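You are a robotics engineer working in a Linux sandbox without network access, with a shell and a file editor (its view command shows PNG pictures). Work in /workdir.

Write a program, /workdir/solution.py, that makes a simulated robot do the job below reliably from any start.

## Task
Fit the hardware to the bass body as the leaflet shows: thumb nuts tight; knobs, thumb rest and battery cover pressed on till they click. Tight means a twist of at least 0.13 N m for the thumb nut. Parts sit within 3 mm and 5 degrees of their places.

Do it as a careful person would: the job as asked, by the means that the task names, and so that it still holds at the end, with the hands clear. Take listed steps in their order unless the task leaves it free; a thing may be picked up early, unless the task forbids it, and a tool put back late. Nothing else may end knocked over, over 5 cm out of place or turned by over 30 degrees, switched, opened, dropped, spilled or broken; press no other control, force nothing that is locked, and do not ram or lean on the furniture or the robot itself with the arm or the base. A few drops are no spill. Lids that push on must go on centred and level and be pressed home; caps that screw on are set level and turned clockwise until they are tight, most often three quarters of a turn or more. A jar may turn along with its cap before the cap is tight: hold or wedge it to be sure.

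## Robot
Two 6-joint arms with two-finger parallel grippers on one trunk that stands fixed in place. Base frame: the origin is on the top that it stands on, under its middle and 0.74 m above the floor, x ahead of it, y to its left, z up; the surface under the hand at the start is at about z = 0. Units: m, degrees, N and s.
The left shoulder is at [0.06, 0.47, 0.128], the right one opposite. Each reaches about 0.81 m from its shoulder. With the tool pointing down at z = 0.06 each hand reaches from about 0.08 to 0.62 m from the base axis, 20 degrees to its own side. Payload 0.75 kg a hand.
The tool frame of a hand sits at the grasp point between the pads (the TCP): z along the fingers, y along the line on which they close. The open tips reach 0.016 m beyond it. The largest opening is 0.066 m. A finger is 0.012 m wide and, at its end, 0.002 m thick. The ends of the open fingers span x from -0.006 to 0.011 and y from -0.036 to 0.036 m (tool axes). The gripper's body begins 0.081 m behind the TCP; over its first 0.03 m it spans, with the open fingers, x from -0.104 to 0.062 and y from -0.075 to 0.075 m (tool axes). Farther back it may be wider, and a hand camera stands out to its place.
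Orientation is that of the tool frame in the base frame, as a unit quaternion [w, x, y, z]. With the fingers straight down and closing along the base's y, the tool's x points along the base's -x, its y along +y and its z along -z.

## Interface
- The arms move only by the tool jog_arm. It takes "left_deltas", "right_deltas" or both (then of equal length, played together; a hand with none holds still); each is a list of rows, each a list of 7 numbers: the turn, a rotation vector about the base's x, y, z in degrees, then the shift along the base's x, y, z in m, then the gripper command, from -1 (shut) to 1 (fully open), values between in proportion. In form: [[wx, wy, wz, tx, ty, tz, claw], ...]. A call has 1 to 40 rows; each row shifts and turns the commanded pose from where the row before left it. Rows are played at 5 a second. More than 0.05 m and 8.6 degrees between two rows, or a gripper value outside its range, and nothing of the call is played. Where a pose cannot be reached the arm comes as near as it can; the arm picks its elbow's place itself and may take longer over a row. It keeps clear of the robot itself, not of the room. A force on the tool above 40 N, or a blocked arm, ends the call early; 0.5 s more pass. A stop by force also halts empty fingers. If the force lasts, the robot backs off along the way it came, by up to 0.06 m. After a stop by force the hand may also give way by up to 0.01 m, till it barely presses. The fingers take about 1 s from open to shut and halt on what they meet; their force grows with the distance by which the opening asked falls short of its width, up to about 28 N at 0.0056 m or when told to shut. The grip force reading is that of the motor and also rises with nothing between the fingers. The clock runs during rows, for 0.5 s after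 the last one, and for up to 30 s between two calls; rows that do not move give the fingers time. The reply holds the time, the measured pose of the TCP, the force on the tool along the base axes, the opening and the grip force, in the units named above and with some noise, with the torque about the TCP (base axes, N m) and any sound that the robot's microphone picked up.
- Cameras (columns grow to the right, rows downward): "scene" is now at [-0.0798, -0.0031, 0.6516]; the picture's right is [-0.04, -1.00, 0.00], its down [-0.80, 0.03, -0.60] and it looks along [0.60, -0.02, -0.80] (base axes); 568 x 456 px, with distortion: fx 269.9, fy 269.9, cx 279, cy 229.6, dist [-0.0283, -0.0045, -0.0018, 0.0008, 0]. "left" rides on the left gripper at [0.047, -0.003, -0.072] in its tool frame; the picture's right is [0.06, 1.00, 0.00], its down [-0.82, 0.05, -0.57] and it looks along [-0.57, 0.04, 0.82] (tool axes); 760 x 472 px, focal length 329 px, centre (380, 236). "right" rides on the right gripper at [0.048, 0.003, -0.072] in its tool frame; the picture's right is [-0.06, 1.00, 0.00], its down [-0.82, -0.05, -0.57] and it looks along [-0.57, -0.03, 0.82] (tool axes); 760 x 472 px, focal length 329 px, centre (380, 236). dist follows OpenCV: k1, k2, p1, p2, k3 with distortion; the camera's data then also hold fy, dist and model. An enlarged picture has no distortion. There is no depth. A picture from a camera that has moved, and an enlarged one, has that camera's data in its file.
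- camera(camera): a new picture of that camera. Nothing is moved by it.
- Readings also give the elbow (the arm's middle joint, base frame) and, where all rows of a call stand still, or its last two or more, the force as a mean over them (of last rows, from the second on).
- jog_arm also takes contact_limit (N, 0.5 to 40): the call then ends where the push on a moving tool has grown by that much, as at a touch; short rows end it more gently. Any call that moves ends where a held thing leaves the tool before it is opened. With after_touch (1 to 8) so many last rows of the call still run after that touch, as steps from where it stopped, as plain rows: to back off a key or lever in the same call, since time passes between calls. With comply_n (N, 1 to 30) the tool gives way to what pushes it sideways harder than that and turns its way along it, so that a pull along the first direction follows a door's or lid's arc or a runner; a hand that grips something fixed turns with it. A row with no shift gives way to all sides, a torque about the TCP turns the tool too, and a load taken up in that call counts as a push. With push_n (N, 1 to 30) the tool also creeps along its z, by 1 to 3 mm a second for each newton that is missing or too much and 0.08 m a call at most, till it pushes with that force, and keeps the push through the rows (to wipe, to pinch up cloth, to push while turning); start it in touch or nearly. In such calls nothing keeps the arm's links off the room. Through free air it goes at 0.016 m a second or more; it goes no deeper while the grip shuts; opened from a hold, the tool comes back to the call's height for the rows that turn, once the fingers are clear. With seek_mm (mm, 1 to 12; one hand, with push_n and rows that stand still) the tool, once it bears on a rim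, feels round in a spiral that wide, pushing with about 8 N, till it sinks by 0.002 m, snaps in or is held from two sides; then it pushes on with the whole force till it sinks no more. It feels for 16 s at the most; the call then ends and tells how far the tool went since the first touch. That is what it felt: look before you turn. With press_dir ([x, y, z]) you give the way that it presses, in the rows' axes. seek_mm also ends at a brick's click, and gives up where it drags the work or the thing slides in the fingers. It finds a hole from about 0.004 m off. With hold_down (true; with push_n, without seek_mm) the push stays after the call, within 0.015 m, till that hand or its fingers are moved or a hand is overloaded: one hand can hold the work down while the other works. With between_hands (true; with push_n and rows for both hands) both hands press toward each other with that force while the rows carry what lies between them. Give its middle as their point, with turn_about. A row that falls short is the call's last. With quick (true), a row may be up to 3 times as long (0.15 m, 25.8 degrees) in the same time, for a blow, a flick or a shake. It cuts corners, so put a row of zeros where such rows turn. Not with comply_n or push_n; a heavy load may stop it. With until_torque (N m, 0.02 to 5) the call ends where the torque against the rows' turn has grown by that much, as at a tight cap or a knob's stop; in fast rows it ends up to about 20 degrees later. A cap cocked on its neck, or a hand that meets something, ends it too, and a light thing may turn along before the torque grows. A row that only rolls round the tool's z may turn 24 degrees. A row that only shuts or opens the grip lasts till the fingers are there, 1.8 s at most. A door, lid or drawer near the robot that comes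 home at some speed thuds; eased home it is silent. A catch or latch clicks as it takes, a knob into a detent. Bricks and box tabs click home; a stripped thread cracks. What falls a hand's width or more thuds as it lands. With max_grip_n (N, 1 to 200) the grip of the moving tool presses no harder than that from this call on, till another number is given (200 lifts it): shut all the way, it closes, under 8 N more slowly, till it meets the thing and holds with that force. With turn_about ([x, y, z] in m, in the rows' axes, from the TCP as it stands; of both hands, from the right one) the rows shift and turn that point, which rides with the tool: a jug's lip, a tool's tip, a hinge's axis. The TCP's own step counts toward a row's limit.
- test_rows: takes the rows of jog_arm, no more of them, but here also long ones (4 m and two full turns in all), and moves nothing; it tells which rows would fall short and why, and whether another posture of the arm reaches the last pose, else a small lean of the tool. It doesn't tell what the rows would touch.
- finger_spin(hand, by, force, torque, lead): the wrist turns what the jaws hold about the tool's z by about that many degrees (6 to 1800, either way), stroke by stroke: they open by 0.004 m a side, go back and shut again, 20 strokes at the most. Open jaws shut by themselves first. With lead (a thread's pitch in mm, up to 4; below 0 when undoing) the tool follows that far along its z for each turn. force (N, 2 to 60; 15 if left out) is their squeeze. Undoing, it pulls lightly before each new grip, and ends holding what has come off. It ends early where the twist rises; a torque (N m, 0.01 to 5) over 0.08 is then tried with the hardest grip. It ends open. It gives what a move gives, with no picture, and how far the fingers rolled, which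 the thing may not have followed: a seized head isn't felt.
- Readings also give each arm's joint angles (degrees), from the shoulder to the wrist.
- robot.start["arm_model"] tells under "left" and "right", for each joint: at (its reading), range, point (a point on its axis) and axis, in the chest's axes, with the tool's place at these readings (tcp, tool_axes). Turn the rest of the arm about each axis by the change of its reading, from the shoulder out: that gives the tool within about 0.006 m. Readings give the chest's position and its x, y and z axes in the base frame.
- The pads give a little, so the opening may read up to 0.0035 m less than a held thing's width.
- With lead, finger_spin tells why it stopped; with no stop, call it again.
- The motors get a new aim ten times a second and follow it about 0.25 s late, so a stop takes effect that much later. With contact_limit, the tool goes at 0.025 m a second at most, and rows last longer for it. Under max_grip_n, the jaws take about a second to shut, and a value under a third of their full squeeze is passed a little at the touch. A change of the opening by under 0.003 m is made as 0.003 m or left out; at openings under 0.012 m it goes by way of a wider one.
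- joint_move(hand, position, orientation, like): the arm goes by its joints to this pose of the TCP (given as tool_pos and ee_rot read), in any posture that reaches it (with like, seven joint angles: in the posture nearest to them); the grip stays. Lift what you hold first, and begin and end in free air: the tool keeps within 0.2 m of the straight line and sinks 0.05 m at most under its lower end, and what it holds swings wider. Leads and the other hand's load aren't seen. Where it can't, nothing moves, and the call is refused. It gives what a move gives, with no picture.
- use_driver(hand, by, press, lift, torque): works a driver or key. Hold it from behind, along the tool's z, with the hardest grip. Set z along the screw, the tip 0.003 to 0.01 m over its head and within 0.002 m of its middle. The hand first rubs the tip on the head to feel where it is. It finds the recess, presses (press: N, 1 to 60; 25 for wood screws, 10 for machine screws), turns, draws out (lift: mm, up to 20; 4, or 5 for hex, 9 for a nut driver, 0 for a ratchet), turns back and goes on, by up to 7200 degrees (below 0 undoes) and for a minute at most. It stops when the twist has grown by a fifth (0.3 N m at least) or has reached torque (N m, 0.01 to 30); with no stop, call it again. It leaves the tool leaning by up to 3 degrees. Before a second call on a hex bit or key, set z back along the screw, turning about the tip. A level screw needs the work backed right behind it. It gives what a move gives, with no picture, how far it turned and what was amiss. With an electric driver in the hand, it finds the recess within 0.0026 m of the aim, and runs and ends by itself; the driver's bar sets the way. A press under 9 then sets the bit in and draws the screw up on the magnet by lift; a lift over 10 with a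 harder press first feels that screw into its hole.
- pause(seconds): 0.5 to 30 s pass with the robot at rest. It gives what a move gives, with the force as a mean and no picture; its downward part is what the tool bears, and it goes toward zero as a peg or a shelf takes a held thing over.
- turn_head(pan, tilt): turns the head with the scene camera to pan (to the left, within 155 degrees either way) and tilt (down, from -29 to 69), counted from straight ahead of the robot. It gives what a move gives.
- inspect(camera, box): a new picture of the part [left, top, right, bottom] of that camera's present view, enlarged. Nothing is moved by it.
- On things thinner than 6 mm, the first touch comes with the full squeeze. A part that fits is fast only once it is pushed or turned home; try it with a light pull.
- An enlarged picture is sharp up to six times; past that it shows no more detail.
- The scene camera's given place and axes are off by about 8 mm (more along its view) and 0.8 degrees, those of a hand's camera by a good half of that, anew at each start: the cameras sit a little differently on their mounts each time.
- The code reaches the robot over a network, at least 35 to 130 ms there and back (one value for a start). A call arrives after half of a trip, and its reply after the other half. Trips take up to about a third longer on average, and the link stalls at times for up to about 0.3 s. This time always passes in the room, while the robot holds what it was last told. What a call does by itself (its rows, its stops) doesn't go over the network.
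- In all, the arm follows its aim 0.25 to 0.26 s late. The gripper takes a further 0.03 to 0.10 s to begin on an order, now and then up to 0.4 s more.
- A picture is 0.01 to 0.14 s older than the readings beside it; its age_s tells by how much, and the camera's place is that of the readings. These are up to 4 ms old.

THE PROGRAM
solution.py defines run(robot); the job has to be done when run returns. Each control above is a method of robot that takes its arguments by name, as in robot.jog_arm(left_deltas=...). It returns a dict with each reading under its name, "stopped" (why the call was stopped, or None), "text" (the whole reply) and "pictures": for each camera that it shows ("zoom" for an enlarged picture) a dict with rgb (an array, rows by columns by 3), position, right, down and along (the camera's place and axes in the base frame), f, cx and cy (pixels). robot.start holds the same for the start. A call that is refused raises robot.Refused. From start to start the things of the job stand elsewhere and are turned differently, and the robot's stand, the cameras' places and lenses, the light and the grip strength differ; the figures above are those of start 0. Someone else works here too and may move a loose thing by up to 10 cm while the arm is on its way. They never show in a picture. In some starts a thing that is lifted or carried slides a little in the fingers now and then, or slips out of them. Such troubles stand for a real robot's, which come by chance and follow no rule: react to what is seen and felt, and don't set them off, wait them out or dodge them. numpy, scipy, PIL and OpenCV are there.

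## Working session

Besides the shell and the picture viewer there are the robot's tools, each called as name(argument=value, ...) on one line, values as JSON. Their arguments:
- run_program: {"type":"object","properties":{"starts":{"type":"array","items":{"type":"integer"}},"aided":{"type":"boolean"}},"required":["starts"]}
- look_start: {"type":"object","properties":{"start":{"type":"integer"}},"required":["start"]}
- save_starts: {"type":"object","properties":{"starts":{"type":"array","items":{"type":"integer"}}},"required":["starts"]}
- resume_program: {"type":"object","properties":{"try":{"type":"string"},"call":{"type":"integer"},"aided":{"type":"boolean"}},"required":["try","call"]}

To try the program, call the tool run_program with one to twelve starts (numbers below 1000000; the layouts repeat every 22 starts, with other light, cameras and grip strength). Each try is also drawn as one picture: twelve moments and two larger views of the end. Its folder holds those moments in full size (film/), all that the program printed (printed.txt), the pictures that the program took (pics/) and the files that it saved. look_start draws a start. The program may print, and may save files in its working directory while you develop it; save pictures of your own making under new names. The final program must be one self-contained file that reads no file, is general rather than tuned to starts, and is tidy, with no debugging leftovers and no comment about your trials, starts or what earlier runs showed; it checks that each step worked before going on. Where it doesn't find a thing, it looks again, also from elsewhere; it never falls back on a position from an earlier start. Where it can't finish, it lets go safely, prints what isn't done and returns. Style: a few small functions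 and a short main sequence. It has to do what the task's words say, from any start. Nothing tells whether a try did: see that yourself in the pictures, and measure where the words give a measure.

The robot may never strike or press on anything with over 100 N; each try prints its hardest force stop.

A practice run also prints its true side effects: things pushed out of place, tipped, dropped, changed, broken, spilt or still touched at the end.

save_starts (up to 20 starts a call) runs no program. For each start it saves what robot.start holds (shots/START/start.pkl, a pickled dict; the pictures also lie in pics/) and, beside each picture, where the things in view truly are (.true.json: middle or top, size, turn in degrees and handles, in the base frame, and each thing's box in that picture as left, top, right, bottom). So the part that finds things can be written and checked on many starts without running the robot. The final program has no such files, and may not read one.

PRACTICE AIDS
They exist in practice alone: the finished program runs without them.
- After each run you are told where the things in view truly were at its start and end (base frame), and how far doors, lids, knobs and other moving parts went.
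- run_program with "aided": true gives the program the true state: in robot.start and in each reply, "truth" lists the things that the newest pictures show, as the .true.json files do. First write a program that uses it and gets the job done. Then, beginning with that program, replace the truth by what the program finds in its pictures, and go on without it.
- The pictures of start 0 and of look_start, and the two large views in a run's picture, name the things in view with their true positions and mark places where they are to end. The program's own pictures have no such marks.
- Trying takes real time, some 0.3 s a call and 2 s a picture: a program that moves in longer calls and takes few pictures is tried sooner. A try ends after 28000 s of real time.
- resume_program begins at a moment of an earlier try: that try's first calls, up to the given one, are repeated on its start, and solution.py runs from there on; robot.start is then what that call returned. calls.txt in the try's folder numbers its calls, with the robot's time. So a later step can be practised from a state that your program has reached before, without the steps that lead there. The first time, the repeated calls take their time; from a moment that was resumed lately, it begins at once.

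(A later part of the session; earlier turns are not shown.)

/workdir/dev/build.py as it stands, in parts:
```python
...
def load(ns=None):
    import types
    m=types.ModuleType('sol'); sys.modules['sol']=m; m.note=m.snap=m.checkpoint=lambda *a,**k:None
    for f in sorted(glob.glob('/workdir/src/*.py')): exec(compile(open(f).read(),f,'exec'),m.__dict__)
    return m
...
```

View /tmp/m.png

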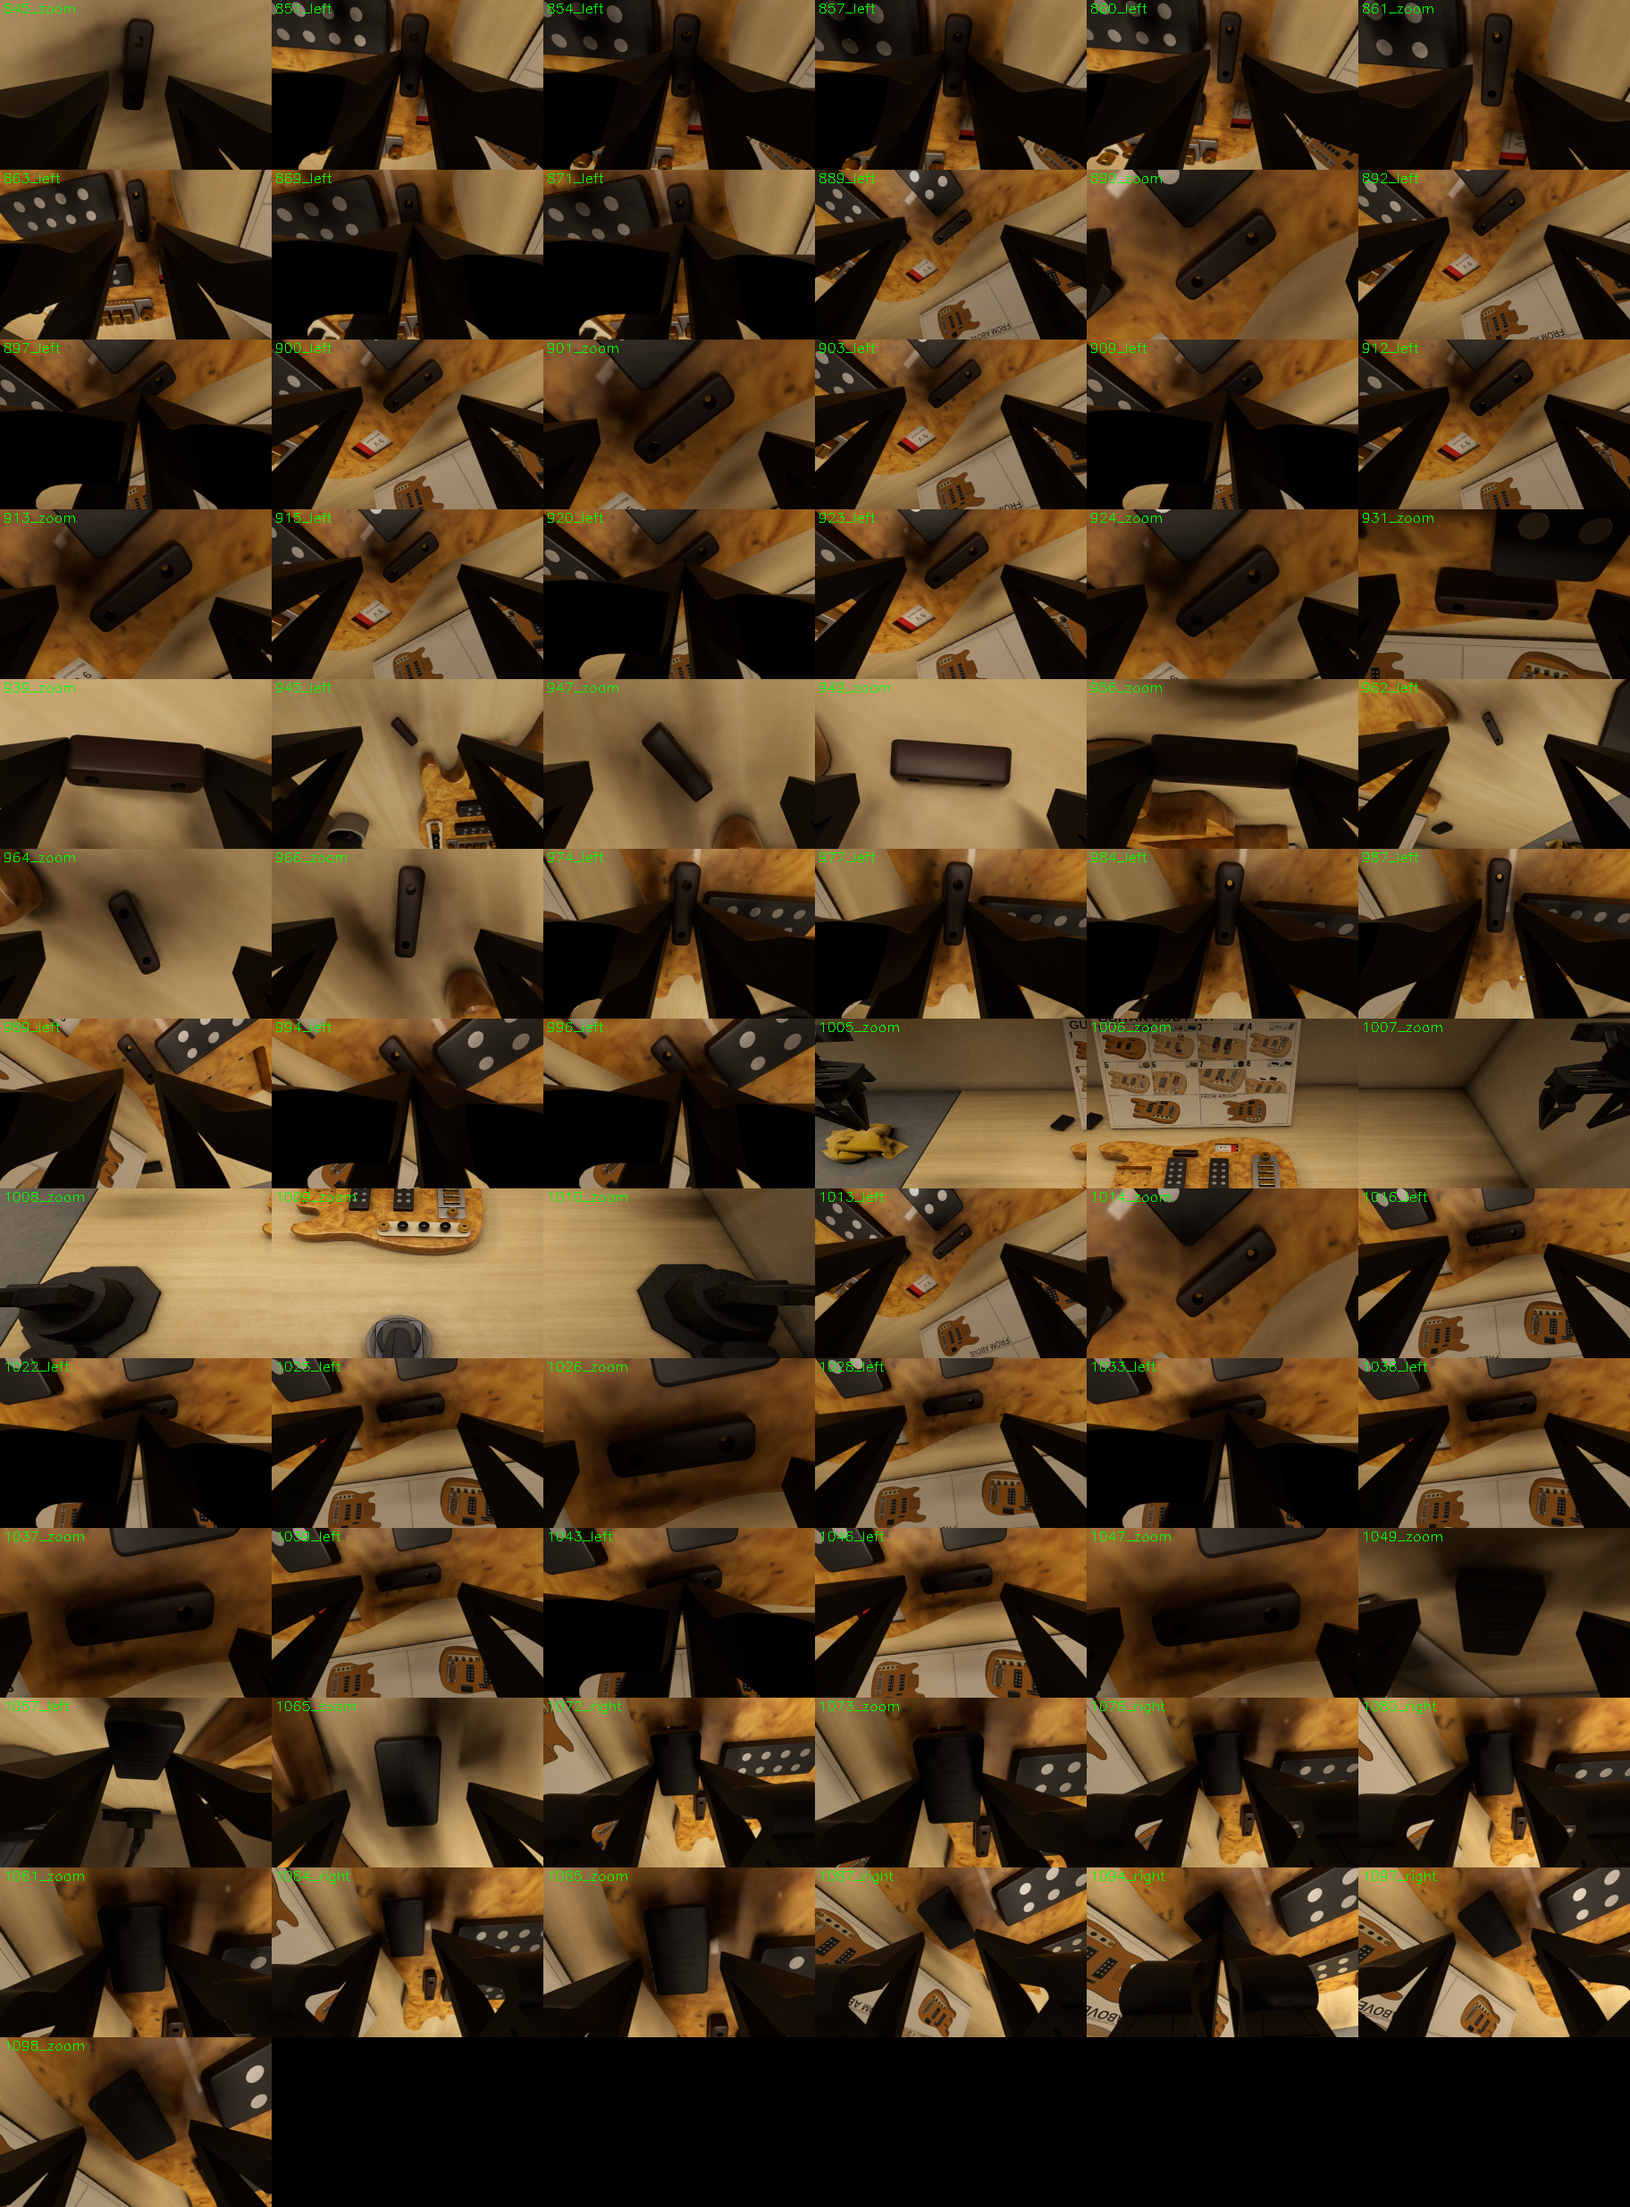

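```bash
cd /workdir/runs/033_start57 && sed -n 795,1000p calls.txt | awk '{printf "%s:%s(%s) ", $1,$4,$2} END{print ""}'; cat /workdir/dev/harness.py
```

```text
795:jog_arm(1604.5) 796:camera(1604.6) 797:jog_arm(1607.5) 798:jog_arm(1609.1) 799:camera(1609.2) 800:jog_arm(1610.7) 801:jog_arm(1612.7) 802:camera(1612.8) 803:inspect(1613.1) 804:jog_arm(1614.9) 805:camera(1615.0) 806:jog_arm(1617.9) 807:jog_arm(1620.5) 808:jog_arm(1623.1) 809:jog_arm(1625.3) 810:jog_arm(1627.5) 811:camera(1627.6) 812:pause(1628.9) 813:camera(1629.0) 814:pause(1630.5) 815:pause(1632.1) 816:jog_arm(1633.2) 817:jog_arm(1635.2) 818:jog_arm(1639.8) 819:joint_move(1640.7) 820:joint_move(1641.5) 821:joint_move(1642.4) 822:inspect(1642.5) 823:inspect(1642.6) 824:inspect(1642.7) 825:inspect(1642.8) 826:inspect(1642.9) 827:inspect(1643.0) 828:jog_arm(1648.5) 829:jog_arm(1649.9) 830:camera(1650.0) 831:inspect(1650.3) 832:jog_arm(1652.2) 833:camera(1652.3) 834:jog_arm(1655.2) 835:jog_arm(1657.8) 836:jog_arm(1660.0) 837:jog_arm(1662.2) 838:camera(1662.3) 839:jog_arm(1664.2) 840:jog_arm(1665.8) 841:camera(1666.0) 842:inspect(1666.3) 843:jog_arm(1667.9) 844:camera(1668.0) 845:jog_arm(1670.9) 846:jog_arm(1673.5) 847:jog_arm(1676.1) 848:jog_arm(1678.3) 849:jog_arm(1680.5) 850:camera(1680.6) 851:jog_arm(1682.6) 852:jog_arm(1684.2) 853:camera(1684.3) 854:inspect(1684.7) 855:jog_arm(1686.3) 856:camera(1686.4) 857:jog_arm(1689.3) 858:jog_arm(1691.9) 859:jog_arm(1694.1) 860:jog_arm(1696.3) 861:camera(1696.4) 862:jog_arm(1698.4) 863:jog_arm(1700.0) 864:camera(1700.2) 865:inspect(1700.5) 866:pause(1702.2) 867:jog_arm(1703.0) 868:jog_arm(1705.0) 869:jog_arm(1709.7) 870:joint_move(1710.5) 871:jog_arm(1716.3) 872:inspect(1716.4) 873:jog_arm(1719.3) 874:jog_arm(1721.9) 875:jog_arm(1724.1) 876:jog_arm(1725.8) 877:jog_arm(1728.2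) 878:jog_arm(1734.2) 879:inspect(1734.3) 880:jog_arm(1737.3) 881:jog_arm(1739.1) 882:jog_arm(1740.1) 883:jog_arm(1742.1) 884:jog_arm(1745.5) 885:camera(1745.6) 886:jog_arm(1748.1) 887:inspect(1748.2) 888:jog_arm(1756.9) 889:inspect(1757.0) 890:jog_arm(1760.0) 891:jog_arm(1762.6) 892:jog_arm(1764.8) 893:jog_arm(1766.5) 894:jog_arm(1768.9) 895:jog_arm(1774.9) 896:inspect(1775.0) 897:jog_arm(1777.9) 898:jog_arm(1779.7) 899:jog_arm(1780.7) 900:jog_arm(1782.7) 901:jog_arm(1786.9) 902:camera(1787.0) 903:jog_arm(1789.6) 904:inspect(1789.7) 905:jog_arm(1798.6) 906:inspect(1798.7) 907:jog_arm(1801.7) 908:jog_arm(1804.3) 909:jog_arm(1806.5) 910:jog_arm(1807.7) 911:jog_arm(1810.1) 912:jog_arm(1817.6) 913:camera(1817.8) 914:jog_arm(1820.9) 915:jog_arm(1823.5) 916:camera(1823.6) 917:jog_arm(1826.4) 918:jog_arm(1829.0) 919:jog_arm(1831.7) 920:jog_arm(1834.3) 921:jog_arm(1836.9) 922:jog_arm(1838.5) 923:camera(1838.6) 924:jog_arm(1840.1) 925:jog_arm(1842.1) 926:camera(1842.2) 927:jog_arm(1845.3) 928:camera(1845.4) 929:jog_arm(1848.2) 930:jog_arm(1850.8) 931:jog_arm(1853.0) 932:jog_arm(1855.2) 933:camera(1855.3) 934:pause(1856.5) 935:camera(1856.6) 936:pause(1858.2) 937:pause(1859.8) 938:jog_arm(1860.8) 939:jog_arm(1862.8) 940:jog_arm(1867.5) 941:joint_move(1868.3) 942:joint_move(1869.2) 943:joint_move(1870.0) 944:inspect(1870.1) 945:inspect(1870.2) 946:inspect(1870.3) 947:inspect(1870.4) 948:inspect(1870.5) 949:inspect(1870.6) 950:jog_arm(1876.2) 951:jog_arm(1877.6) 952:camera(1877.7) 953:inspect(1878.1) 954:jog_arm(1880.5) 955:camera(1880.6) 956:jog_arm(1883.5) 957:jog_arm(1886.1) 958:jog_arm(1888.7) 959:jog_arm(1890.9) 960:jog_arm(1893.3) 961:camera(1893.4) 962:jog_arm(1895.4) 963:jog_arm(1897.0) 964:camera(1897.1) 965:inspect(1897.4) 966:jog_arm(1899.1) 967:camera(1899.2) 968:jog_arm(1902.1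) 969:jog_arm(1904.3) 970:jog_arm(1906.5) 971:camera(1906.6) 972:jog_arm(1908.6) 973:jog_arm(1910.2) 974:camera(1910.3) 975:inspect(1910.6) 976:jog_arm(1912.2) 977:camera(1912.3) 978:jog_arm(1915.2) 979:jog_arm(1917.4) 980:jog_arm(1919.6) 981:camera(1919.7) 982:jog_arm(1921.7) 983:jog_arm(1923.3) 984:camera(1923.4) 985:inspect(1923.7) 986:jog_arm(1929.8) 987:inspect(1929.9) 988:jog_arm(1932.9) 989:jog_arm(1935.5) 990:jog_arm(1937.5) 991:jog_arm(1938.9) 992:jog_arm(1940.1) 993:jog_arm(1942.5) 994:jog_arm(1947.8) 995:camera(1947.9) 996:jog_arm(1950.9) 997:jog_arm(1953.5) 998:jog_arm(1955.3) 999:jog_arm(1956.3) 1000:jog_arm(1958.3) 
import sys; sys.path.insert(0,'/workdir/dev')
from dv import *
import dv,traceback,copy
class Proxy:
    def __init__(s,robot): s.r=robot; s.start=robot.start; s.Refused=robot.Refused; s.n=0; s.t=0; s.log=[]; s.truth=robot.start.get('truth'); s.keep=True
    def __getattr__(s,n):
        if n.startswith('__'): raise AttributeError(n)
        f=getattr(s.r,n)
        def g(**k):
            s.n+=1
            if s.t>4300: raise RuntimeError('CAP')
            r=f(**k); s.t=r.get('time',s.t); s.last=r
            if r.get('truth'): s.truth=r['truth']
            q=dict(r); q['pictures']={c:{a:b for a,b in p.items() if a!='rgb'} for c,p in r.get('pictures',{}).items()}; s.log.append((n,k,q))
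            extra={a:b for a,b in r.items() if a not in ('text','pictures','truth','time','stopped','chest position','chest axes','head pan, tilt') and not a.startswith(('left_','right_')) and 'joints allow' not in a and not a.startswith(('stopped in','hardest press'))}
            if n not in('inspect','camera') and (r.get('stopped') or extra): note('   >',n,(r.get('stopped') or '').split(';')[0],str(extra or '').replace('approached as far as the arm can','')[:170])
            return r
        return g
    def __getstate__(s): return dict(start=s.start,n=s.n,t=s.t)
    def __setstate__(s,d): s.__dict__.update(d)
RB=None; LOG=None
def fmt(w):
    if isinstance(w,(float,np.floating)): return '%.2f'%w
    if isinstance(w,np.ndarray) and w.shape==(6,): return sh(w)
    if isinstance(w,np.ndarray) and w.shape==(4,4): return '(%.1f %.1f %.1f %.1f°)'%(*w[:3,3],yaw_of(w)/DEG)
    return str(w)
def note(*w): LOG.write(f'{RB.n} {RB.t:.0f}s '+' '.join(fmt(x) for x in w)+'\n'); LOG.flush()
def keep(name,view,*extra):
    pic={a:b for a,b in view.picture.items() if a!='rgb'}
    pickle.dump((cv2.imencode('.png',view.rgb)[1],pic,view.pose,cv2.imencode('.png',view.hidden)[1],extra),open(f'view_{RB.n:04d}_{name}.pkl','wb'))
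def snap(name,view,items,**k):
    keep(name,view,[n for n,s in SHAPES.items() if s is items[0][0]],[i[1] for i in items])
    try: cv2.imwrite(f'snap_{RB.n:04d}_{name}.jpg',label(overlay(view,items,**k),f'{RB.n} {name}')[:,:,::-1],[1,93])
    except Exception as e: note('snapfail',e)
def checkpoint(bench,name):
    if not os.path.exists('ck_base.pkl'): pickle.dump((bench.grain,RB.start,bench.bare),open('ck_base.pkl','wb'))
    g,r,bare=bench.grain,bench.robot,bench.bare; bench.grain=bench.robot=bench.bare=None
    for a in bench.arms: a.robot=None; a.reply={k:v for k,v in a.reply.items() if k!='pictures'}
    pickle.dump((bench,RB.n),open(f'ck_{name}.pkl','wb')); note('CK',name)
    bench.grain,bench.robot,bench.bare=g,r,bare
    for a in bench.arms: a.robot=r
def restore(path):
    b,RB.n=pickle.load(open(path,'rb')); b.grain,RB.start,b.bare=pickle.load(open(os.path.dirname(path)+'/ck_base.pkl','rb')); b.robot=RB
    K={k.name:k for k in KINDS}
    for a in b.arms: a.robot=RB; a.mishaps=[]
    for p in b.parts: p.kind=K[p.kind.name]
    return b
def truth(kind,pose,r=25):
    for t in RB.truth or []:
        if NAMES.get(t['name'],t['name'])==kind.name and norm(np.array(t['centre'][:2])*1000-pose[:2,3])<r: note('  TRUTH',np.array(t['centre'])*1000,t['yaw'],t['tilt'],np.array(t['foot_top_z'])*1000)
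def resume(path,first=None,last=19):
    b=restore(path); steps=[(k,p) for k in KINDS for p in k.places]
    for i in range(int(path.split('_')[-1][:-4]) if first is None else first,last):
        if not fill(b,*steps[i]): print('FAILED at',i); break
    b.park(); return b
def spy():
    f=S.sight_fitted
    def g(bench,part,place):
        try: return f(bench,part,place)
        finally: truth(part.kind,bench.body@place,8)
    S.sight_fitted=g
def main(robot,fn):
    global RB,LOG
    RB=Proxy(robot); LOG=open('log.txt','w'); S.note=note; S.snap=snap; S.checkpoint=checkpoint; S.print=lambda *a: None if a[0].startswith('Trying') else print(*a); spy(); t=time.time()
    try: fn(RB)
    except Exception: note(traceback.format_exc()); print(traceback.format_exc()[-700:])
    finally: pickle.dump(RB.log,open('log.pkl','wb')); print('calls',RB.n,'robot s',RB.t,'real',round(time.time()-t),'cpu',round(time.process_time()),'MB',__import__('resource').getrusage(0).ru_maxrss//1024)

def dropper(seed,p=0.6,kinds=None,lean=35):
    """practice only: lets go of a carried part on its way, to exercise the recovery"""
    rng=np.random.default_rng(seed); take=S.take; done={}
    def g(bench,part,leg):
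        take(bench,part,leg); k=part.kind; key=(k.name,sum(q.place is not None for q in bench.parts))
        if key in done or (kinds and k.name not in kinds): return
        done[key]=1
        if rng.random()>p: return
        a=leg.arm; goal=raised(leg.goal,k.travel+22)@inverse(a.grip); t=moved(a.tool,gap(goal,a.tool)*rng.uniform(.15,.85))
        big=k.size.max()>60; t=t@twist(np.r_[rng.uniform(-1,1,2)*(5 if big else lean)*DEG,0,0,0,0]); rel=bench.relief(part); t[2,3]=30
        load=np.vstack([finger_points(66),carry(a.grip,k.bulk)])
        for _ in range(40):
            if rel.clearance(a,a.solve(t),load)>16: break
            t=raised(t,4)
        if a.room_to_move(a.solve(t))<0 or t[2,3]>150: return
        bench.travel(a,t); a.set_opening(66); note('TROUBLE',k.name,'DROP'); a.opening=0; h=a.call
        raise Trouble('test')
    S.take=g; holds=S.holds; S.holds=lambda arm: holds(arm) and arm.claw==0

def trials(rb,seed,names,drops=2):
    """practice only: drops parts and has them recovered, without fitting them"""
    rng=np.random.default_rng(seed); K={k.name:k for k in KINDS}; b=S.Bench(rb); view=S.survey(b); S.calibrate(b); S.list_parts(b,view); st={}
    class Done(Exception): pass
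    real=S.put_in
    def put_in(bench,part,leg,place):
        a,k=leg.arm,part.kind; t=[t for t in RB.truth if NAMES.get(t['name'],t['name'])==k.name]
        a.look(); t=min((t for t in RB.truth if NAMES.get(t['name'],t['name'])==k.name),key=lambda t:norm(np.array(t['centre'])*1000-a.tool[:3,3]),default=None)
        if st['n']: note('TROUBLE',k.name,'BACK tilt',t and t['tilt'])
        if k.name=='thumb rest' and t and t['tilt']>170: return real(bench,part,leg,place)
        if st['n']>=(6 if k.name=='thumb rest' else drops): S.set_down(bench,a,part.pose,leg.grasp.opening); raise Done
        st['n']+=1; goal=raised(leg.goal,k.travel+22)@inverse(a.grip); rel=bench.relief(part); load=np.vstack([finger_points(66),carry(a.grip,k.bulk)])
        for _ in range(30):
            t=moved(a.tool,gap(goal,a.tool)*rng.uniform(.05,.8)); t=t@twist(np.r_[(np.array([rng.choice([-1,1])*rng.uniform(40,58),rng.uniform(-8,8)]) if k.long else rng.uniform(-1,1,2)*45)*DEG,0,0,0,0]); t[2,3]=30
            for _ in range(40):
                if rel.clearance(a,a.solve(t),load)>16: break
                t=raised(t,4)
            t=raised(t,rng.uniform(0,25))
            if a.room_to_move(a.solve(t))>0 and t[2,3]<150: break
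        bench.travel(a,t); a.set_opening(66); note('TROUBLE',k.name,'DROP'); a.opening=0; a.call('pause',seconds=1); a.look()
        note('  TRUTHS',[(np.round(np.array(t['centre'])*1000).tolist(),t['tilt']) for t in RB.truth if NAMES.get(t['name'],t['name'])==k.name and norm(np.array(t['centre'][:2])*1000-a.tool[:2,3])<120])
        raise Trouble('')
    S.put_in=put_in; holds=S.holds; S.holds=lambda arm: holds(arm) and arm.claw==0
    try:
        for i,name in enumerate(names):
            st['n']=0; k=K[name]; S.checkpoint=lambda bench,_: checkpoint(bench,i); b.deadline=RB.t+(900 if name=='thumb rest' else 520); b.last_seen=None
            try: S.fill(b,k,k.places[0]); note('TROUBLE',name,'GAVE UP')
            except Done: pass
            except S.OutOfTime: note('TROUBLE',name,'TIMEOUT'); b.deadline=1e9; S.clear_away(b)
            if RB.t>1900: break
    finally: b.deadline=1e9; S.clear_away(b)
```

```bash
cd /workdir && sed -n 1,176p src/i_bench.py
```

```text
# ---------------------------------------------------------------- the bench

TIME_ALLOWED = 4000  # seconds
HEAD_AIMS = [(0, 58), (3, 55), (-3, 61)]  # pan and tilt in degrees
WHOLE_TABLE = (20, 80, 548, 355)  # in the scene camera's picture
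SEARCH_ORDER = ["pickup", "control plate", "bridge plate", "preamp", "battery", "battery cover", "thumb rest", "knob",
                "thumb nut", "saddle"]


class Bench:
    """What is known of the table: the room, the body and every part."""

    def __init__(self, robot):
        self.robot = robot
        self.arms = [Arm(robot, hand) for hand in SHOULDERS]
        self.parts, self.working, self.body_in_doubt = [], None, False
        self.last_seen, self.last_up = None, UP  # where a lost part was, and which way its top pointed
        self.deadline = robot.start["time"] + TIME_ALLOWED
        self.table = self.leaflet = self.body = self.grain = self.scene_pose = self.bare = None

    def relief(self, without=None):
        return Relief(self.table, self.leaflet, self.body, [part for part in self.parts if part is not without])

    def travel(self, arm, goal):
        """Moves a hand and its load through free air, as near to the goal as is safe; the other hand parks first."""
        if arm.reply["time"] > self.deadline:
            raise OutOfTime("the job takes too long")
        if self.working not in (None, arm):
            self.park()
        self.working = arm
        relief, load = self.relief(arm.held), finger_points(arm.claw if arm.held is None else arm.opening)
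        if arm.held is not None:
            load = np.vstack([load, carry(arm.grip, arm.held.kind.bulk)])
        goal = within_reach(arm, raised(goal, np.clip(8 - relief.above(carry(goal, load)), 0, 25)))
        path = plan_route(relief, arm, goal, load)
        if path is None:
            arm.mishaps.append(goal)
            raise Trouble("no clear way for the arm")
        arm.follow(path)

    def park(self):
        if self.working is not None:
            self.travel(self.working, parking_pose(self.working))
        self.working = None

    def scene(self, box, zoom):
        """The scene camera's view of a box of its picture, joined from enlarged tiles."""
        shape = self.robot.start["pictures"]["scene"]["rgb"].shape
        size = np.array(shape[1::-1]) / zoom
        counts = np.maximum(np.ceil((np.subtract(box[2:], box[:2]) - 0.1 * size) / (0.9 * size)), 1).astype(int)
        middles = [(box[i] + box[i + 2]) / 2 + (np.arange(counts[i]) - (counts[i] - 1) / 2) * 0.9 * size[i]
                   for i in (0, 1)]
        tiles = [enlarge(self.robot, "scene", (x, y), shape, zoom) for y in middles[1] for x in middles[0]]
        return join_tiles(tiles, picture_pose(tiles[0]) if self.scene_pose is None else self.scene_pose)

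    def scene_of(self, points, zoom):
        plain = View(self.robot.start["pictures"]["scene"], self.scene_pose)
        pixels = plain.project(points)
        return self.scene(np.r_[pixels.min(0), pixels.max(0)], zoom)

    def hide_surroundings(self, view):
        """Leaves only the table, and what lies on it, unhidden."""
        right, left, far = self.table
        view.hidden |= ~silhouette(view, loop(far + 20, left - right - 16, 0, 0, far / 2 - 18, (left + right) / 2))
        view.hide([LEAFLET], self.leaflet, 3)
        view.hide(ROBOT_FEET, np.eye(4), 5)

    def hide_fixtures(self, view):
        """Leaves only the table and the loose parts unhidden."""
        self.hide_surroundings(view)
        walls = [np.array([(*corner, z) for corner in side for z in (0, -BODY_TOP)])
                 for side in zip(BODY_RIM, np.roll(BODY_RIM, 1, 0))]
        view.hide(walls, self.body, 3)
        top = view.project(carry(self.body, np.insert(BODY_RIM, 2, 0, axis=1)))
        cv2.fillPoly(view.hidden, [top.astype(np.int32)], 1)

    def move_body(self, pose):
        """Notes the body's new pose; what lies on it has gone along."""
        body = upright(*pose[:2, 3], BODY_TOP, yaw_of(pose))
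        for part in self.parts:
            if part.place is not None:
                part.pose = body @ part.place
        self.body = body

    def hide_parts(self, view, body, but=None):
        """Marks the known parts as hidden; with but, only those that may stand in front of that one."""
        poses = {part: part.pose if part.place is None else body @ part.place for part in self.parts}
        poses.update({arm.held: arm.tool @ arm.grip for arm in self.arms if arm.held})
        tops = {part: carry(pose, part.kind.points)[:, 2].max() for part, pose in poses.items()}
        for part, pose in poses.items():
            if part is not but and tops[part] > tops.get(but, 0) - 2:
                view.hide(part.kind.shape.solids, pose, 1.5)

    def sight_body(self, arm):
        """The body's pose as this arm has it just here, or None if too little of it is seen; and the picture."""
        for second_look in (False, True):
            view, body = arm.look(), self.body
            self.hide_parts(view, body)
            view.hide(STUDS, body, 2)
            if second_look:
                body = self.grain.search(view, body)
                view = arm.view(view.picture)
                self.hide_parts(view, body)
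                view.hide(STUDS, body, 2)
            assumed = view.pose
            patches = self.grain.place_camera(view, body, spread((0.25, 0.25, 1.5), 3))
            body = assumed @ inverse(view.pose) @ body
            note("  body", patches, gap(body, self.body))
            if patches >= 15 and (second_look or abs(body[2, 3] - BODY_TOP) < 4):
                self.move_body(body)
                return body, view.picture
            arm.call("pause", seconds=0.5)
        snap("nobody", view, [(BODY, self.body)])
        return None, view.picture

    def locate_body(self, arm):
        body, picture = self.sight_body(arm)
        if body is None:
            self.body_in_doubt = True
            raise Trouble("the body is not where it was")
        return body, picture

    def lose(self, part, point):
        self.parts.remove(part)
        self.last_seen, self.last_up = point, part.pose[:3, 2]


def parking_pose(arm):
    return upright(300, arm.shoulder[1], 280) @ FINGERS_DOWN


def survey(bench):
    """Finds the body, the leaflet and the table's edges; returns the view of the whole table."""
    for arm in bench.arms:
        arm.jump(parking_pose(arm))
    for pan, tilt in HEAD_AIMS:
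        bench.robot.turn_head(pan=pan, tilt=tilt)
        bench.scene_pose = None
        view = bench.scene(WHOLE_TABLE, 3)
        bench.scene_pose, bench.body = levelled(view.pose, find_body(view).pose)
        close = bench.scene_of(carry(bench.body, np.insert(BODY_RIM * 0.9, 2, 0, axis=1)), 5)
        body = refine(close, BODY, bench.body, spread(1, 10), 1.5)
        if body.support > 0.6:
            break
    else:
        raise Trouble("the body was not found")
    bench.grain = Grain(close, body.pose)
    bench.scene_pose, bench.body = levelled(close.pose, body.pose)
    view.pose = bench.scene_pose
    bench.leaflet = find_leaflet(view).pose
    view.hide([LEAFLET], bench.leaflet, 3)
    bench.table = find_table(view)
    return view


def list_parts(bench, view):
    """Lists the parts that the scene camera's view shows on the table."""
    view.pose = bench.scene_pose
    bench.hide_fixtures(view)
    maps = colour_maps(view)
    for kind in sorted(KINDS, key=lambda kind: SEARCH_ORDER.index(kind.name)):
        for _, pose in find_kind(view, kind, len(kind.places), maps):
            bench.parts.append(Part(kind, upright(*pose[:2, 3], 0, yaw_of(pose))))
            taken = silhouette(view, carry(pose, kind.points), 2)
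            view.hidden[taken] = 1
            for colour in maps.values():
                colour[taken] = 0
            note("found", kind.name, _, pose[:2, 3])
    view.hidden[:] = 0
    for part in bench.parts:
        view.hide([part.kind.points], part.pose, 7)
    bench.bare = filled(view.smooth, view.hidden)
```

```bash
cd /workdir && cat > solution.py <<'E'
def run(robot):
    print(robot.start['text'][:900])
    r=robot.camera(camera='left')
    for t in r.get('truth',[]):
        if 'thumb rest' in t['name']: print(t)
E
grep -n "def push" -A22 src/g_arm.py; grep -n "def call" -A32 src/g_arm.py
```

```text
178:    def push(self, force, rows):
179-        self.play(np.zeros((rows, 6)), push_n=force, press_dir=[0, 0, -1])
180-
181-    def set_opening(self, opening, **options):
182-        self.claw = min(opening, FULL_OPENING)
183-        self.play(np.zeros((1, 6)), **options)
184-
185-    def look(self, around=None, zoom=1.0):
186-        """A view from the hand's camera with the fingers marked as hidden; enlarged around a point if asked."""
187-        if zoom == 1:
188-            picture = self.robot.camera(camera=self.hand)["pictures"][self.hand]
189-        else:
190-            plain = View(self.robot.start["pictures"][self.hand], self.tool @ self.eye)
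191-            picture = enlarge(self.robot, self.hand, plain.project(around), plain.rgb.shape, zoom)
192-        return self.view(picture)
193-
194-    def view(self, picture):
195-        view = View(picture, self.tool @ self.eye)
196-        view.hide(fingers(self.opening) + knuckles(self.opening), self.tool, 0.4)
197-        return view
198-
199-
200-def eased(rows):
98:    def call(self, control, **arguments):
99-        try:
100-            self.take_reading(getattr(self.robot, control)(**arguments))
101-        except self.robot.Refused as refusal:
102-            raise Trouble(f"{control} was refused: {refusal}") from refusal
103-        self.clicks += any(sound in str(self.reply.get("heard")) for sound in ("snap", "click"))
104-        return self.reply
105-
106-    def jump(self, pose):
107-        """Moves by the joints to a pose, as it is read."""
108-        orientation = np.roll(Rotation.from_matrix(pose[:3, :3]).as_quat(), 1).tolist()
109-        self.call("joint_move", hand=self.hand, position=(pose[:3, 3] / 1000).tolist(), orientation=orientation)
110-        self.aimed = pose[:3, :3]
111-
112-    def play(self, steps, **options):
113-        """Plays steps of the commanded pose; returns whether the torque that was asked for has ended them."""
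114-        rows = np.insert(np.array(steps) / spread(1, 1000), 6, 2 * self.claw / FULL_OPENING - 1, axis=1).tolist()
115-        for step in steps:
116-            self.aimed = turn(step[:3]) @ self.aimed
117-        for first in range(0, len(rows), 40):
118-            stopped = self.call("jog_arm", **{self.hand + "_deltas": rows[first:first + 40]}, **options)["stopped"]
119-            if stopped and "torque grew" in stopped:
120-                return True
121-            if stopped:
122-                raise Trouble(stopped)
123-        return False
124-
125-    def follow(self, path):
126-        """Moves through joint angles, one per row, allowing for the play in each joint."""
127-        aims, slack, last = [self.joints + self.slack * self.STICK], self.slack, self.joints
128-        for joints in path:
129-            slack = np.clip(slack + (joints - last) / self.STICK * 4, -1, 1)
130-            aims.append(joints + slack * self.STICK)
```

resume_program(try="033_start57", call=985, aided=true)

```text
start 57: the program ran to its end; ended at 1924 s after 1 calls; force stops 0; side effects: none; picture: runs/034_start57/film.png
truly, at the start (base frame, m): bass body middle [0.344, 0.041, 0.028], turned -91.0 degrees; pickup middle [0.217, 0.33, 0.014], turned -135.0 degrees; pickup middle [0.232, 0.44, 0.014], turned 74.0 degrees; preamp module middle [0.373, 0.387, 0.009], turned -167.0 degrees; block battery middle [0.664, 0.47, 0.009], turned 133.0 degrees; bridge plate middle [0.41, -0.258, 0.006], turned 173.0 degrees; saddle middle [0.475, -0.25, 0.009], turned -63.0 degrees; saddle middle [0.579, -0.404, 0.009], turned 178.0 degrees; saddle middle [0.388, -0.386, 0.009], turned -115.0 degrees; saddle middle [0.508, -0.325, 0.009], turned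 76.0 degrees; control plate middle [0.292, -0.314, 0.016], turned -86.0 degrees; battery cover middle [0.578, 0.292, 0.006], turned -24.0 degrees; thumb rest middle [0.359, 0.321, 0.008], turned -25.0 degrees; dome knob middle [0.43, 0.294, 0.009], turned 153.0 degrees; dome knob middle [0.484, 0.414, 0.009], turned 154.0 degrees; dome knob middle [0.347, 0.498, 0.009], turned 40.0 degrees
truly, at the end (base frame, m): bass body middle [0.342, 0.041, 0.028], turned -92.0 degrees; pickup middle [0.348, 0.074, 0.04], turned -92.0 degrees; pickup middle [0.345, -0.011, 0.04], turned 88.0 degrees; block battery middle [0.442, -0.027, 0.027], turned -92.0 degrees; bridge plate middle [0.342, -0.103, 0.046], turned 88.0 degrees; saddle middle [0.313, -0.102, 0.053], turned 88.0 degrees; saddle middle [0.37, -0.104, 0.053], turned 89.0 degrees; saddle middle [0.351, -0.102, 0.053], turned -92.0 degrees; saddle middle [0.332, -0.103, 0.053], turned 88.0 degrees; control plate middle [0.242, -0.046, 0.044], turned 88.0 degrees; battery cover middle [0.578, 0.292, 0.006], turned -24.0 degrees; thumb rest middle [0.417, 0.057, 0.048], turned -92.0 degrees; dome knob middle [0.243, -0.008, 0.059], turned 61.0 degrees; dome knob middle [0.242, -0.046, 0.059], turned 63.0 degrees; dome knob middle [0.241, -0.084, 0.059], turned -22.0 degrees; thumb nut middle [0.399, -0.105, 0.053], turned -85.0 degrees
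2.06 times; it has an f, cx and cy of its own
{'name': 'thumb rest', 'centre': [0.417, 0.057, 0.048], 'size': [0.052, 0.014, 0.015], 'yaw': -92.0, 'tilt': 180, 'foot_top_z': [0.04, 0.055]}
```

```bash
cd /workdir && cp /tmp/solution_033.py solution.py && python3 - <<'E'
import pickle,glob,collections
c=collections.Counter(); per=[]
for f in sorted(glob.glob('runs/03[0-2]_start*/log.pkl')):
    L=pickle.load(open(f,'rb')); n=0
    for name,k,q in L:
        h=q.get('heard')
        if h:
            c[(name,str(h)[:70],k.get('push_n'))]+=1; n+='snap' in str(h) or 'click' in str(h)
        elif 'heard' in q.get('text','') or 'sound' in q.get('text',''): c[('text',name,q['text'][-120:])]+=1
    per.append((f.split('/')[1],n))
for k,v in c.most_common(40): print(v,k)
print(per)
E
grep -n "body_in_doubt\|clicks\|\.fallen\|two_faced\|overturned" src/*.py
```

```text
56 ('jog_arm', 'snap', 20)
10 ('jog_arm', 'snap', 4)
4 ('jog_arm', 'snap', 30)
[('030_start23', 5), ('030_start25', 5), ('030_start27', 0), ('030_start34', 5), ('030_start37', 5), ('030_start41', 5), ('030_start45', 0), ('030_start46', 0), ('030_start47', 0), ('030_start52', 0), ('031_start48', 0), ('031_start49', 0), ('031_start50', 0), ('031_start51', 0), ('032_start49', 0), ('032_start50', 0), ('032_start53', 5), ('032_start55', 5), ('032_start58', 5), ('032_start59', 5), ('032_start60', 5), ('032_start66', 5), ('032_start70', 5), ('032_start71', 0), ('032_start73', 5), ('032_start74', 5)]
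src/d_kit.py:67:    two_faced: bool = False  # whether it looks the same upside down
src/d_kit.py:110:    Kind("thumb rest", "black", 2, [(15, 70, 0)], 8, 5, 5, fixing="click", two_faced=True),
src/f_parts.py:141:def overturned(kind, pose):
src/g_arm.py:69:        self.aimed, self.clicks = self.tool[:3, :3], 0
src/g_arm.py:103:        self.clicks += any(sound in str(self.reply.get("heard")) for sound in ("snap", "click"))
src/i_bench.py:18:        self.parts, self.working, self.body_in_doubt = [], None, False
src/i_bench.py:121:            self.body_in_doubt = True
src/j_handle.py:31:    if part.fallen and not kind.two_faced:
src/k_fitting.py:127:    arm.claw, clicks = 0, arm.clicks
src/k_fitting.py:132:    note("  pressed", arm.clicks - clicks, gap(arm.tool, seat @ in_place), arm.reply[arm.hand + "_contact_force"])
src/k_fitting.py:139:    return arm.clicks > clicks, height
src/k_fitting.py:258:            part.pose, part.place, part.fallen = raised(part.pose, NUT_DROP), None, True
src/k_fitting.py:269:    """Presses a part that lies at its place till it clicks, or is seen or felt to be home."""
src/k_fitting.py:280:        if kind.two_faced:
src/k_fitting.py:281:            part.pose, part.place = overturned(kind, part.pose), None
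src/l_search.py:85:    bench.body_in_doubt = False
src/l_search.py:135:    wrong_face = kind.two_faced and pose[:3, 2] @ bench.last_up < 0
src/l_search.py:136:    return Part(kind, overturned(kind, pose) if wrong_face else pose, fallen=True)
src/m_main.py:61:    if bench.body_in_doubt:
```

```bash
cd /workdir && cat src/j_handle.py && sed -n 60,97p src/g_arm.py && sed -n 125,177p src/g_arm.py && sed -n 198,260p src/g_arm.py
```

```text
# ---------------------------------------------------------------- handling parts

SHOULDER_BULGE = 120  # a part nearer to a shoulder's axis than this is drawn out as it is lifted


def close_view(arm, kind, pose, picture=None, most=3.5):
    """A view from the hand's camera, enlarged so that the part fills about half of it."""
    plain = View(arm.robot.start["pictures"][arm.hand], arm.tool @ arm.eye)
    pixels = plain.project(carry(pose, kind.points))
    zoom = min((0.55 * np.array(plain.rgb.shape[1::-1]) / np.ptp(pixels, axis=0)).min(), most)
    if zoom > 1.3:
        return arm.look(carry(pose, kind.middle), zoom)
    return arm.look() if picture is None else arm.view(picture)


def sight_loose(bench, arm, part, pose):
    """Looks for a loose part near a pose, from close by, and notes where it lies."""
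    kind = part.kind
    view = close_view(arm, kind, pose, most=2)
    bench.hide_parts(view, bench.body, but=part)
    yaws = np.arange(-9, 9.1, 150 / kind.size.max()) * DEG if kind.ways or abs(pose[2, 2]) < 0.9 else [0]
    poses = [moved(pose, np.r_[0, 0, yaw, 0, 0, z]) for yaw in yaws for z in (0, -5, 5)]
    starts = search(view, kind.shape, poses, 12 + kind.size.max() / 4, 1.5 if kind.long else 1, 6)
    fits = [refine(view, kind.shape, start, spread((0.6, 0.6, 3), 4), 2) for start in starts]
    best = max(fits, key=lambda fit: fit.quality).pose
    fits += [refine(view, kind.shape, view.slid(best, rise), spread((0.6, 0.6, 3), (4, 4, 1)), 2)
             for rise in (-6, -3, 3, 6)]
    fit = max(fits, key=lambda fit: fit.quality)
    if part.fallen and not kind.two_faced:
        fit, first = right_way_round(view, kind, fit), fit
        pose = pose if fit is first else fit.pose
    snap("part", view, [(kind.shape, fit.pose)])
    note("  sight", kind.name, fit.support, fit.strength, fit.seen, gap(fit.pose, pose))
    if fit.support < 0.55 or (fit.seen < 0.4 and fit.length < 150):
        bench.lose(part, pose[:3, 3])
        raise Trouble(f"the {kind.name} is not where it was")
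    part.pose = moved(pose, gap(fit.pose, pose) * [0, 0, 1, 1, 1, 1])


def sight_held(arm, picture=None, height=100.0):
    """Measures how the held part lies in the fingers, where it may have slid; height is that above its place."""
    kind, pose, axes = arm.held.kind, arm.tool @ arm.grip, arm.tool[:3, :3]
    shape, view = kind.showing(height), close_view(arm, kind, pose, picture)
    fit = refine(view, shape, pose, spread(1, (1.5, 0.5, 1)), 1.5, axes)
    pivot = arm.tool @ pose_of(None, TIPS)
    slides = [pivot @ twist(np.r_[0, tilt * DEG, 0, x, 0, z]) @ inverse(pivot) @ pose
              for tilt in (0, -6, 6) for x in (0, -3, 3) for z in (0, -3, 3, 6)]
    slid = max((refine(view, shape, pose, spread((1.5, 6, 1.5), (4, 0.5, 4)), 1.5, axes, start) for start in slides),
               key=lambda fit: fit.support)
    note("  held", fit.support, slid.support, fit.seen, gap(inverse(arm.tool) @ fit.pose, arm.grip), gap(inverse(arm.tool) @ slid.pose, arm.grip))
    fit = slid if slid.support > fit.support + 0.05 else fit
    if fit.support < 0.65:
        skews = [pivot @ twist(np.r_[skew * DEG, 0, 0, 0, 0, 0]) @ inverse(pivot) @ pose for skew in (-20, -10, 10, 20)]
        fit = max([fit] + [refine(view, shape, start, spread((5, 4, 1.5), 2), 2.5, axes) for start in skews],
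                  key=lambda other: other.support + 0.1 * (other is fit))
    snap("held", view, [(shape, fit.pose)])
    if fit.support < 0.4:
        raise Trouble(f"the {kind.name} does not lie in the fingers as it should")
    arm.grip = inverse(arm.tool) @ fit.pose


def close_on(arm, tool):
    """Lowers the open fingers to a pose and shuts them with the full grip."""
    for blocked in (8, 4, 0):
        arm.glide(tool, 4)
        miss = gap(tool, arm.tool)
        note("  down", miss)
        if -1.4 < miss[5] < 2.5 or miss[5] < -blocked:
            break
    if max(norm(miss[3:5]), abs(miss[5])) > 3.5:
        raise Trouble("the hand does not get there")
    arm.set_opening(0, max_grip_n=200)


def take(bench, part, leg):
    """Looks at the part from close by, grips it and lifts it a little."""
    arm, grasp, kind = leg.arm, leg.grasp, part.kind
    tool = leg.start @ grasp.tool
    over_top = (carry(leg.start, kind.points)[:, 2].max() - carry(tool, TIPS)[2]) / np.cos(lean_of(tool))
    bench.travel(arm, backed_off(tool, over_top + 25))
    if arm.claw < grasp.opening - 5:
        arm.set_opening(grasp.opening)
    sight_loose(bench, arm, part, leg.start)
    tool = part.pose @ grasp.tool
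    if np.any(np.abs(gap(part.pose, leg.start)) > spread(20, 8)):
        raise Trouble(f"the {kind.name} lies otherwise than was thought")
    arm.claw = grasp.opening
    arm.settle(backed_off(tool, np.clip(12, over_top - 10, over_top) + 4), 1.0)
    close_on(arm, tool)
    note("  grip", arm.opening, grasp.width, arm.reply[arm.hand + "_gripper_force"], gap(tool, arm.tool))
    if not -5 < arm.opening - grasp.width < 2 + 3 * (leg.purpose == "fetch"):
        bench.lose(part, part.pose[:3, 3])
        arm.set_opening(grasp.opening)
        raise Trouble(f"the fingers missed the {kind.name}")
    arm.held, arm.grip = part, inverse(arm.tool) @ part.pose
    arm.grip[1, 3] += carry(inverse(grasp.tool), kind.middle)[1] - carry(arm.grip, kind.middle)[1]
    nearest = min(carry(part.pose, kind.points)[:, :2] - arm.shoulder[:2], key=norm)
    outward = np.r_[0, 0, 0, nearest * max(SHOULDER_BULGE / norm(nearest) - 1, 0), 0]
    part.pose = moved(part.pose, outward)
    arm.glide(raised(moved(arm.tool, outward), 12), 3)


def let_go(arm, opening):
    arm.set_opening(opening)
    arm.held = None
    arm.glide(within_reach(arm, backed_off(arm.tool, 25)))


def set_down(bench, arm, goal, opening, topple=False):
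    """Sets the held part down in a pose on a free spot; if asked, a finger then tips it over onto its foot."""
    part = arm.held
    bench.travel(arm, raised(goal, 20) @ inverse(arm.grip))
    sight_held(arm)
    arm.settle(raised(goal, 5) @ inverse(arm.grip), 1.5)
    arm.push(3, 6)
    note("  laid", gap(arm.tool @ arm.grip, goal))
    part.pose = moved(goal, gap(arm.tool @ arm.grip, goal) * [0, 0, 1, 1, 1, 0])
    if topple:
        arm.set_opening(opening)
        arm.glide(moved(arm.tool, np.r_[0, 0, 0, 4 * UP - 40 * goal[:3, 2]]), 3)
    let_go(arm, opening)
        self.robot, self.hand = robot, hand
        self.signs = np.array([1, 1, 1, 1, 1, 1] if hand == "right" else [-1, 1, 1, -1, 1, -1])
        self.nominal_shoulder = np.r_[SHOULDERS[hand], SHOULDER_HEIGHT]
        self.shoulder, self.offsets = self.nominal_shoulder, np.zeros(6)
        self.take_reading(robot.start)
        self.mount = inverse(forward(self.shoulder, self.read)[0]) @ picture_pose(robot.start["pictures"][hand])
        self.eye = self.mount
        self.slack, self.claw = np.zeros(6), FULL_OPENING
        self.held, self.grip = None, None
        self.aimed, self.clicks = self.tool[:3, :3], 0
        self.mishaps = []  # tool poses at which a step has failed

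    def take_reading(self, reply):
        """Notes the joint angles, made more exact than they are rounded by the reading of the tool's pose."""
        self.reply, self.opening = reply, 1000 * reply[self.hand + "_grip_width"]
        rounded = np.delete(reply[self.hand + "_joint angles"], 2) * DEG * self.signs
        rotation = Rotation.from_quat(np.roll(reply[self.hand + "_ee_rot"], -1)).as_matrix()
        poses = forward(self.nominal_shoulder, rounded + np.vstack([np.zeros(6), 1e-4 * np.eye(6)]))[0]
        rates = np.array([gap(other, poses[0]) / 1e-4 / spread(0.07, 0.1) for other in poses[1:]])
        miss = gap(pose_of(rotation, 1000 * np.array(reply[self.hand + "_tool_pos"])), poses[0]) / spread(0.07, 0.1)
        self.read = rounded + np.linalg.solve(rates @ rates.T + np.eye(6) / (0.05 * DEG) ** 2, rates @ miss)

    @property
    def joints(self):
        return self.read + self.offsets

    @property
    def tool(self):
        return forward(self.shoulder, self.joints)[0]

    def solve(self, poses):
        return solve_joints(self.shoulder, poses)

    def room_to_move(self, joints):
        """The least angle that is left to a joint's limit, as commanded or in truth."""
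        both = np.stack([joints, joints - self.offsets - self.SAG])
        return np.minimum(both - JOINT_LOW, JOINT_HIGH - both).min((0, -1))

    def follow(self, path):
        """Moves through joint angles, one per row, allowing for the play in each joint."""
        aims, slack, last = [self.joints + self.slack * self.STICK], self.slack, self.joints
        for joints in path:
            slack = np.clip(slack + (joints - last) / self.STICK * 4, -1, 1)
            aims.append(joints + slack * self.STICK)
            last = joints
        poses = forward(self.nominal_shoulder, np.array(aims) - self.offsets - self.SAG)[0]
        self.slack, steps = slack, []
        for before, after in zip(poses, poses[1:]):
            step = gap(after, before)
            count = int(max(norm(step[:3]) / (8.4 * DEG), norm(step[3:]) / 48)) + 1
            steps += [step / count] * count
        self.play(steps + [np.zeros(6)])

    def glide(self, goal, pace=8):
        """Moves the tool along a straight line by about pace mm a row, easing in at the end."""
        start = self.tool
        step = gap(goal, start)
        shares = eased(max(norm(step[3:]) / pace, norm(step[:3]) / (4 * DEG)))
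        self.follow(self.solve(np.array([moved(start, share * step) for share in shares])))

    def settle(self, goal, within, tries=5):
        """Runs up to the goal from one side again and again till the tool stands over it within so many mm."""
        joints = self.solve(goal)
        run_up = self.RUN_UP * [1, 1, np.clip((joints[2] - JOINT_LOW[2]) / self.RUN_UP[2], 0.3, 1), 1, 1, 1]
        for attempt in range(tries):
            gain = 1 if attempt == 0 or norm(miss[3:5]) > 2 else 0.7 / np.sqrt(attempt)
            aim = self.joints + gain * (joints - self.joints)
            away = [self.joints + share * (aim - run_up - self.joints) for share in (0.5, 1, 1)]
            self.follow(away + [aim - (1 - share) * run_up for share in eased(3)])
            miss = gap(goal, self.tool)
            if norm(miss[3:5]) < within and abs(miss[5]) < 2.5 and norm(miss[:3]) < max(within, 0.6) * DEG:
                break
        note("  settle", attempt, miss)

    def relax(self):
        """Brings the command to the middle of the joints' play, so that the tool stays put when it is shaken."""
        aims = np.array([self.joints + self.slack * self.STICK, self.joints])
        before, after = forward(self.nominal_shoulder, aims - self.offsets - self.SAG)[0]
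        self.slack = np.zeros(6)
        self.play([gap(after, before)])

    def roll(self, angle, pace=23.5 * DEG, wait=0, **options):
        """Turns the last joint alone to an angle, after so many rows; returns whether a torque stopped it."""
        rows = int(abs(angle - self.read[5]) / pace) + 1
        axis = self.aimed[:, 2]
        step = np.r_[axis * (angle - self.read[5]) / rows, 0, 0, 0]
        stopped = self.play([np.zeros(6)] * wait + [step] * rows, **options)
        if stopped:
            self.aimed = turn(axis * (self.read[5] - angle)) @ self.aimed
        return stopped



def eased(rows):
    """Shares of a way, one per row, that start gently and end slowly."""
    time = np.linspace(0, 1, int(1.5 * rows) + 3)[1:]
    return 1 - (1 - time) ** 2 * (1 + 2 * time)


def enlarge(robot, camera, pixel, shape, zoom):
    size = np.array(shape[1::-1])
    half = size / zoom / 2
    middle = np.clip(pixel, half, size - half)
    box = [int(edge) for edge in np.r_[middle - half, middle + half]]
    return robot.inspect(camera=camera, box=box)["pictures"]["zoom"]
```

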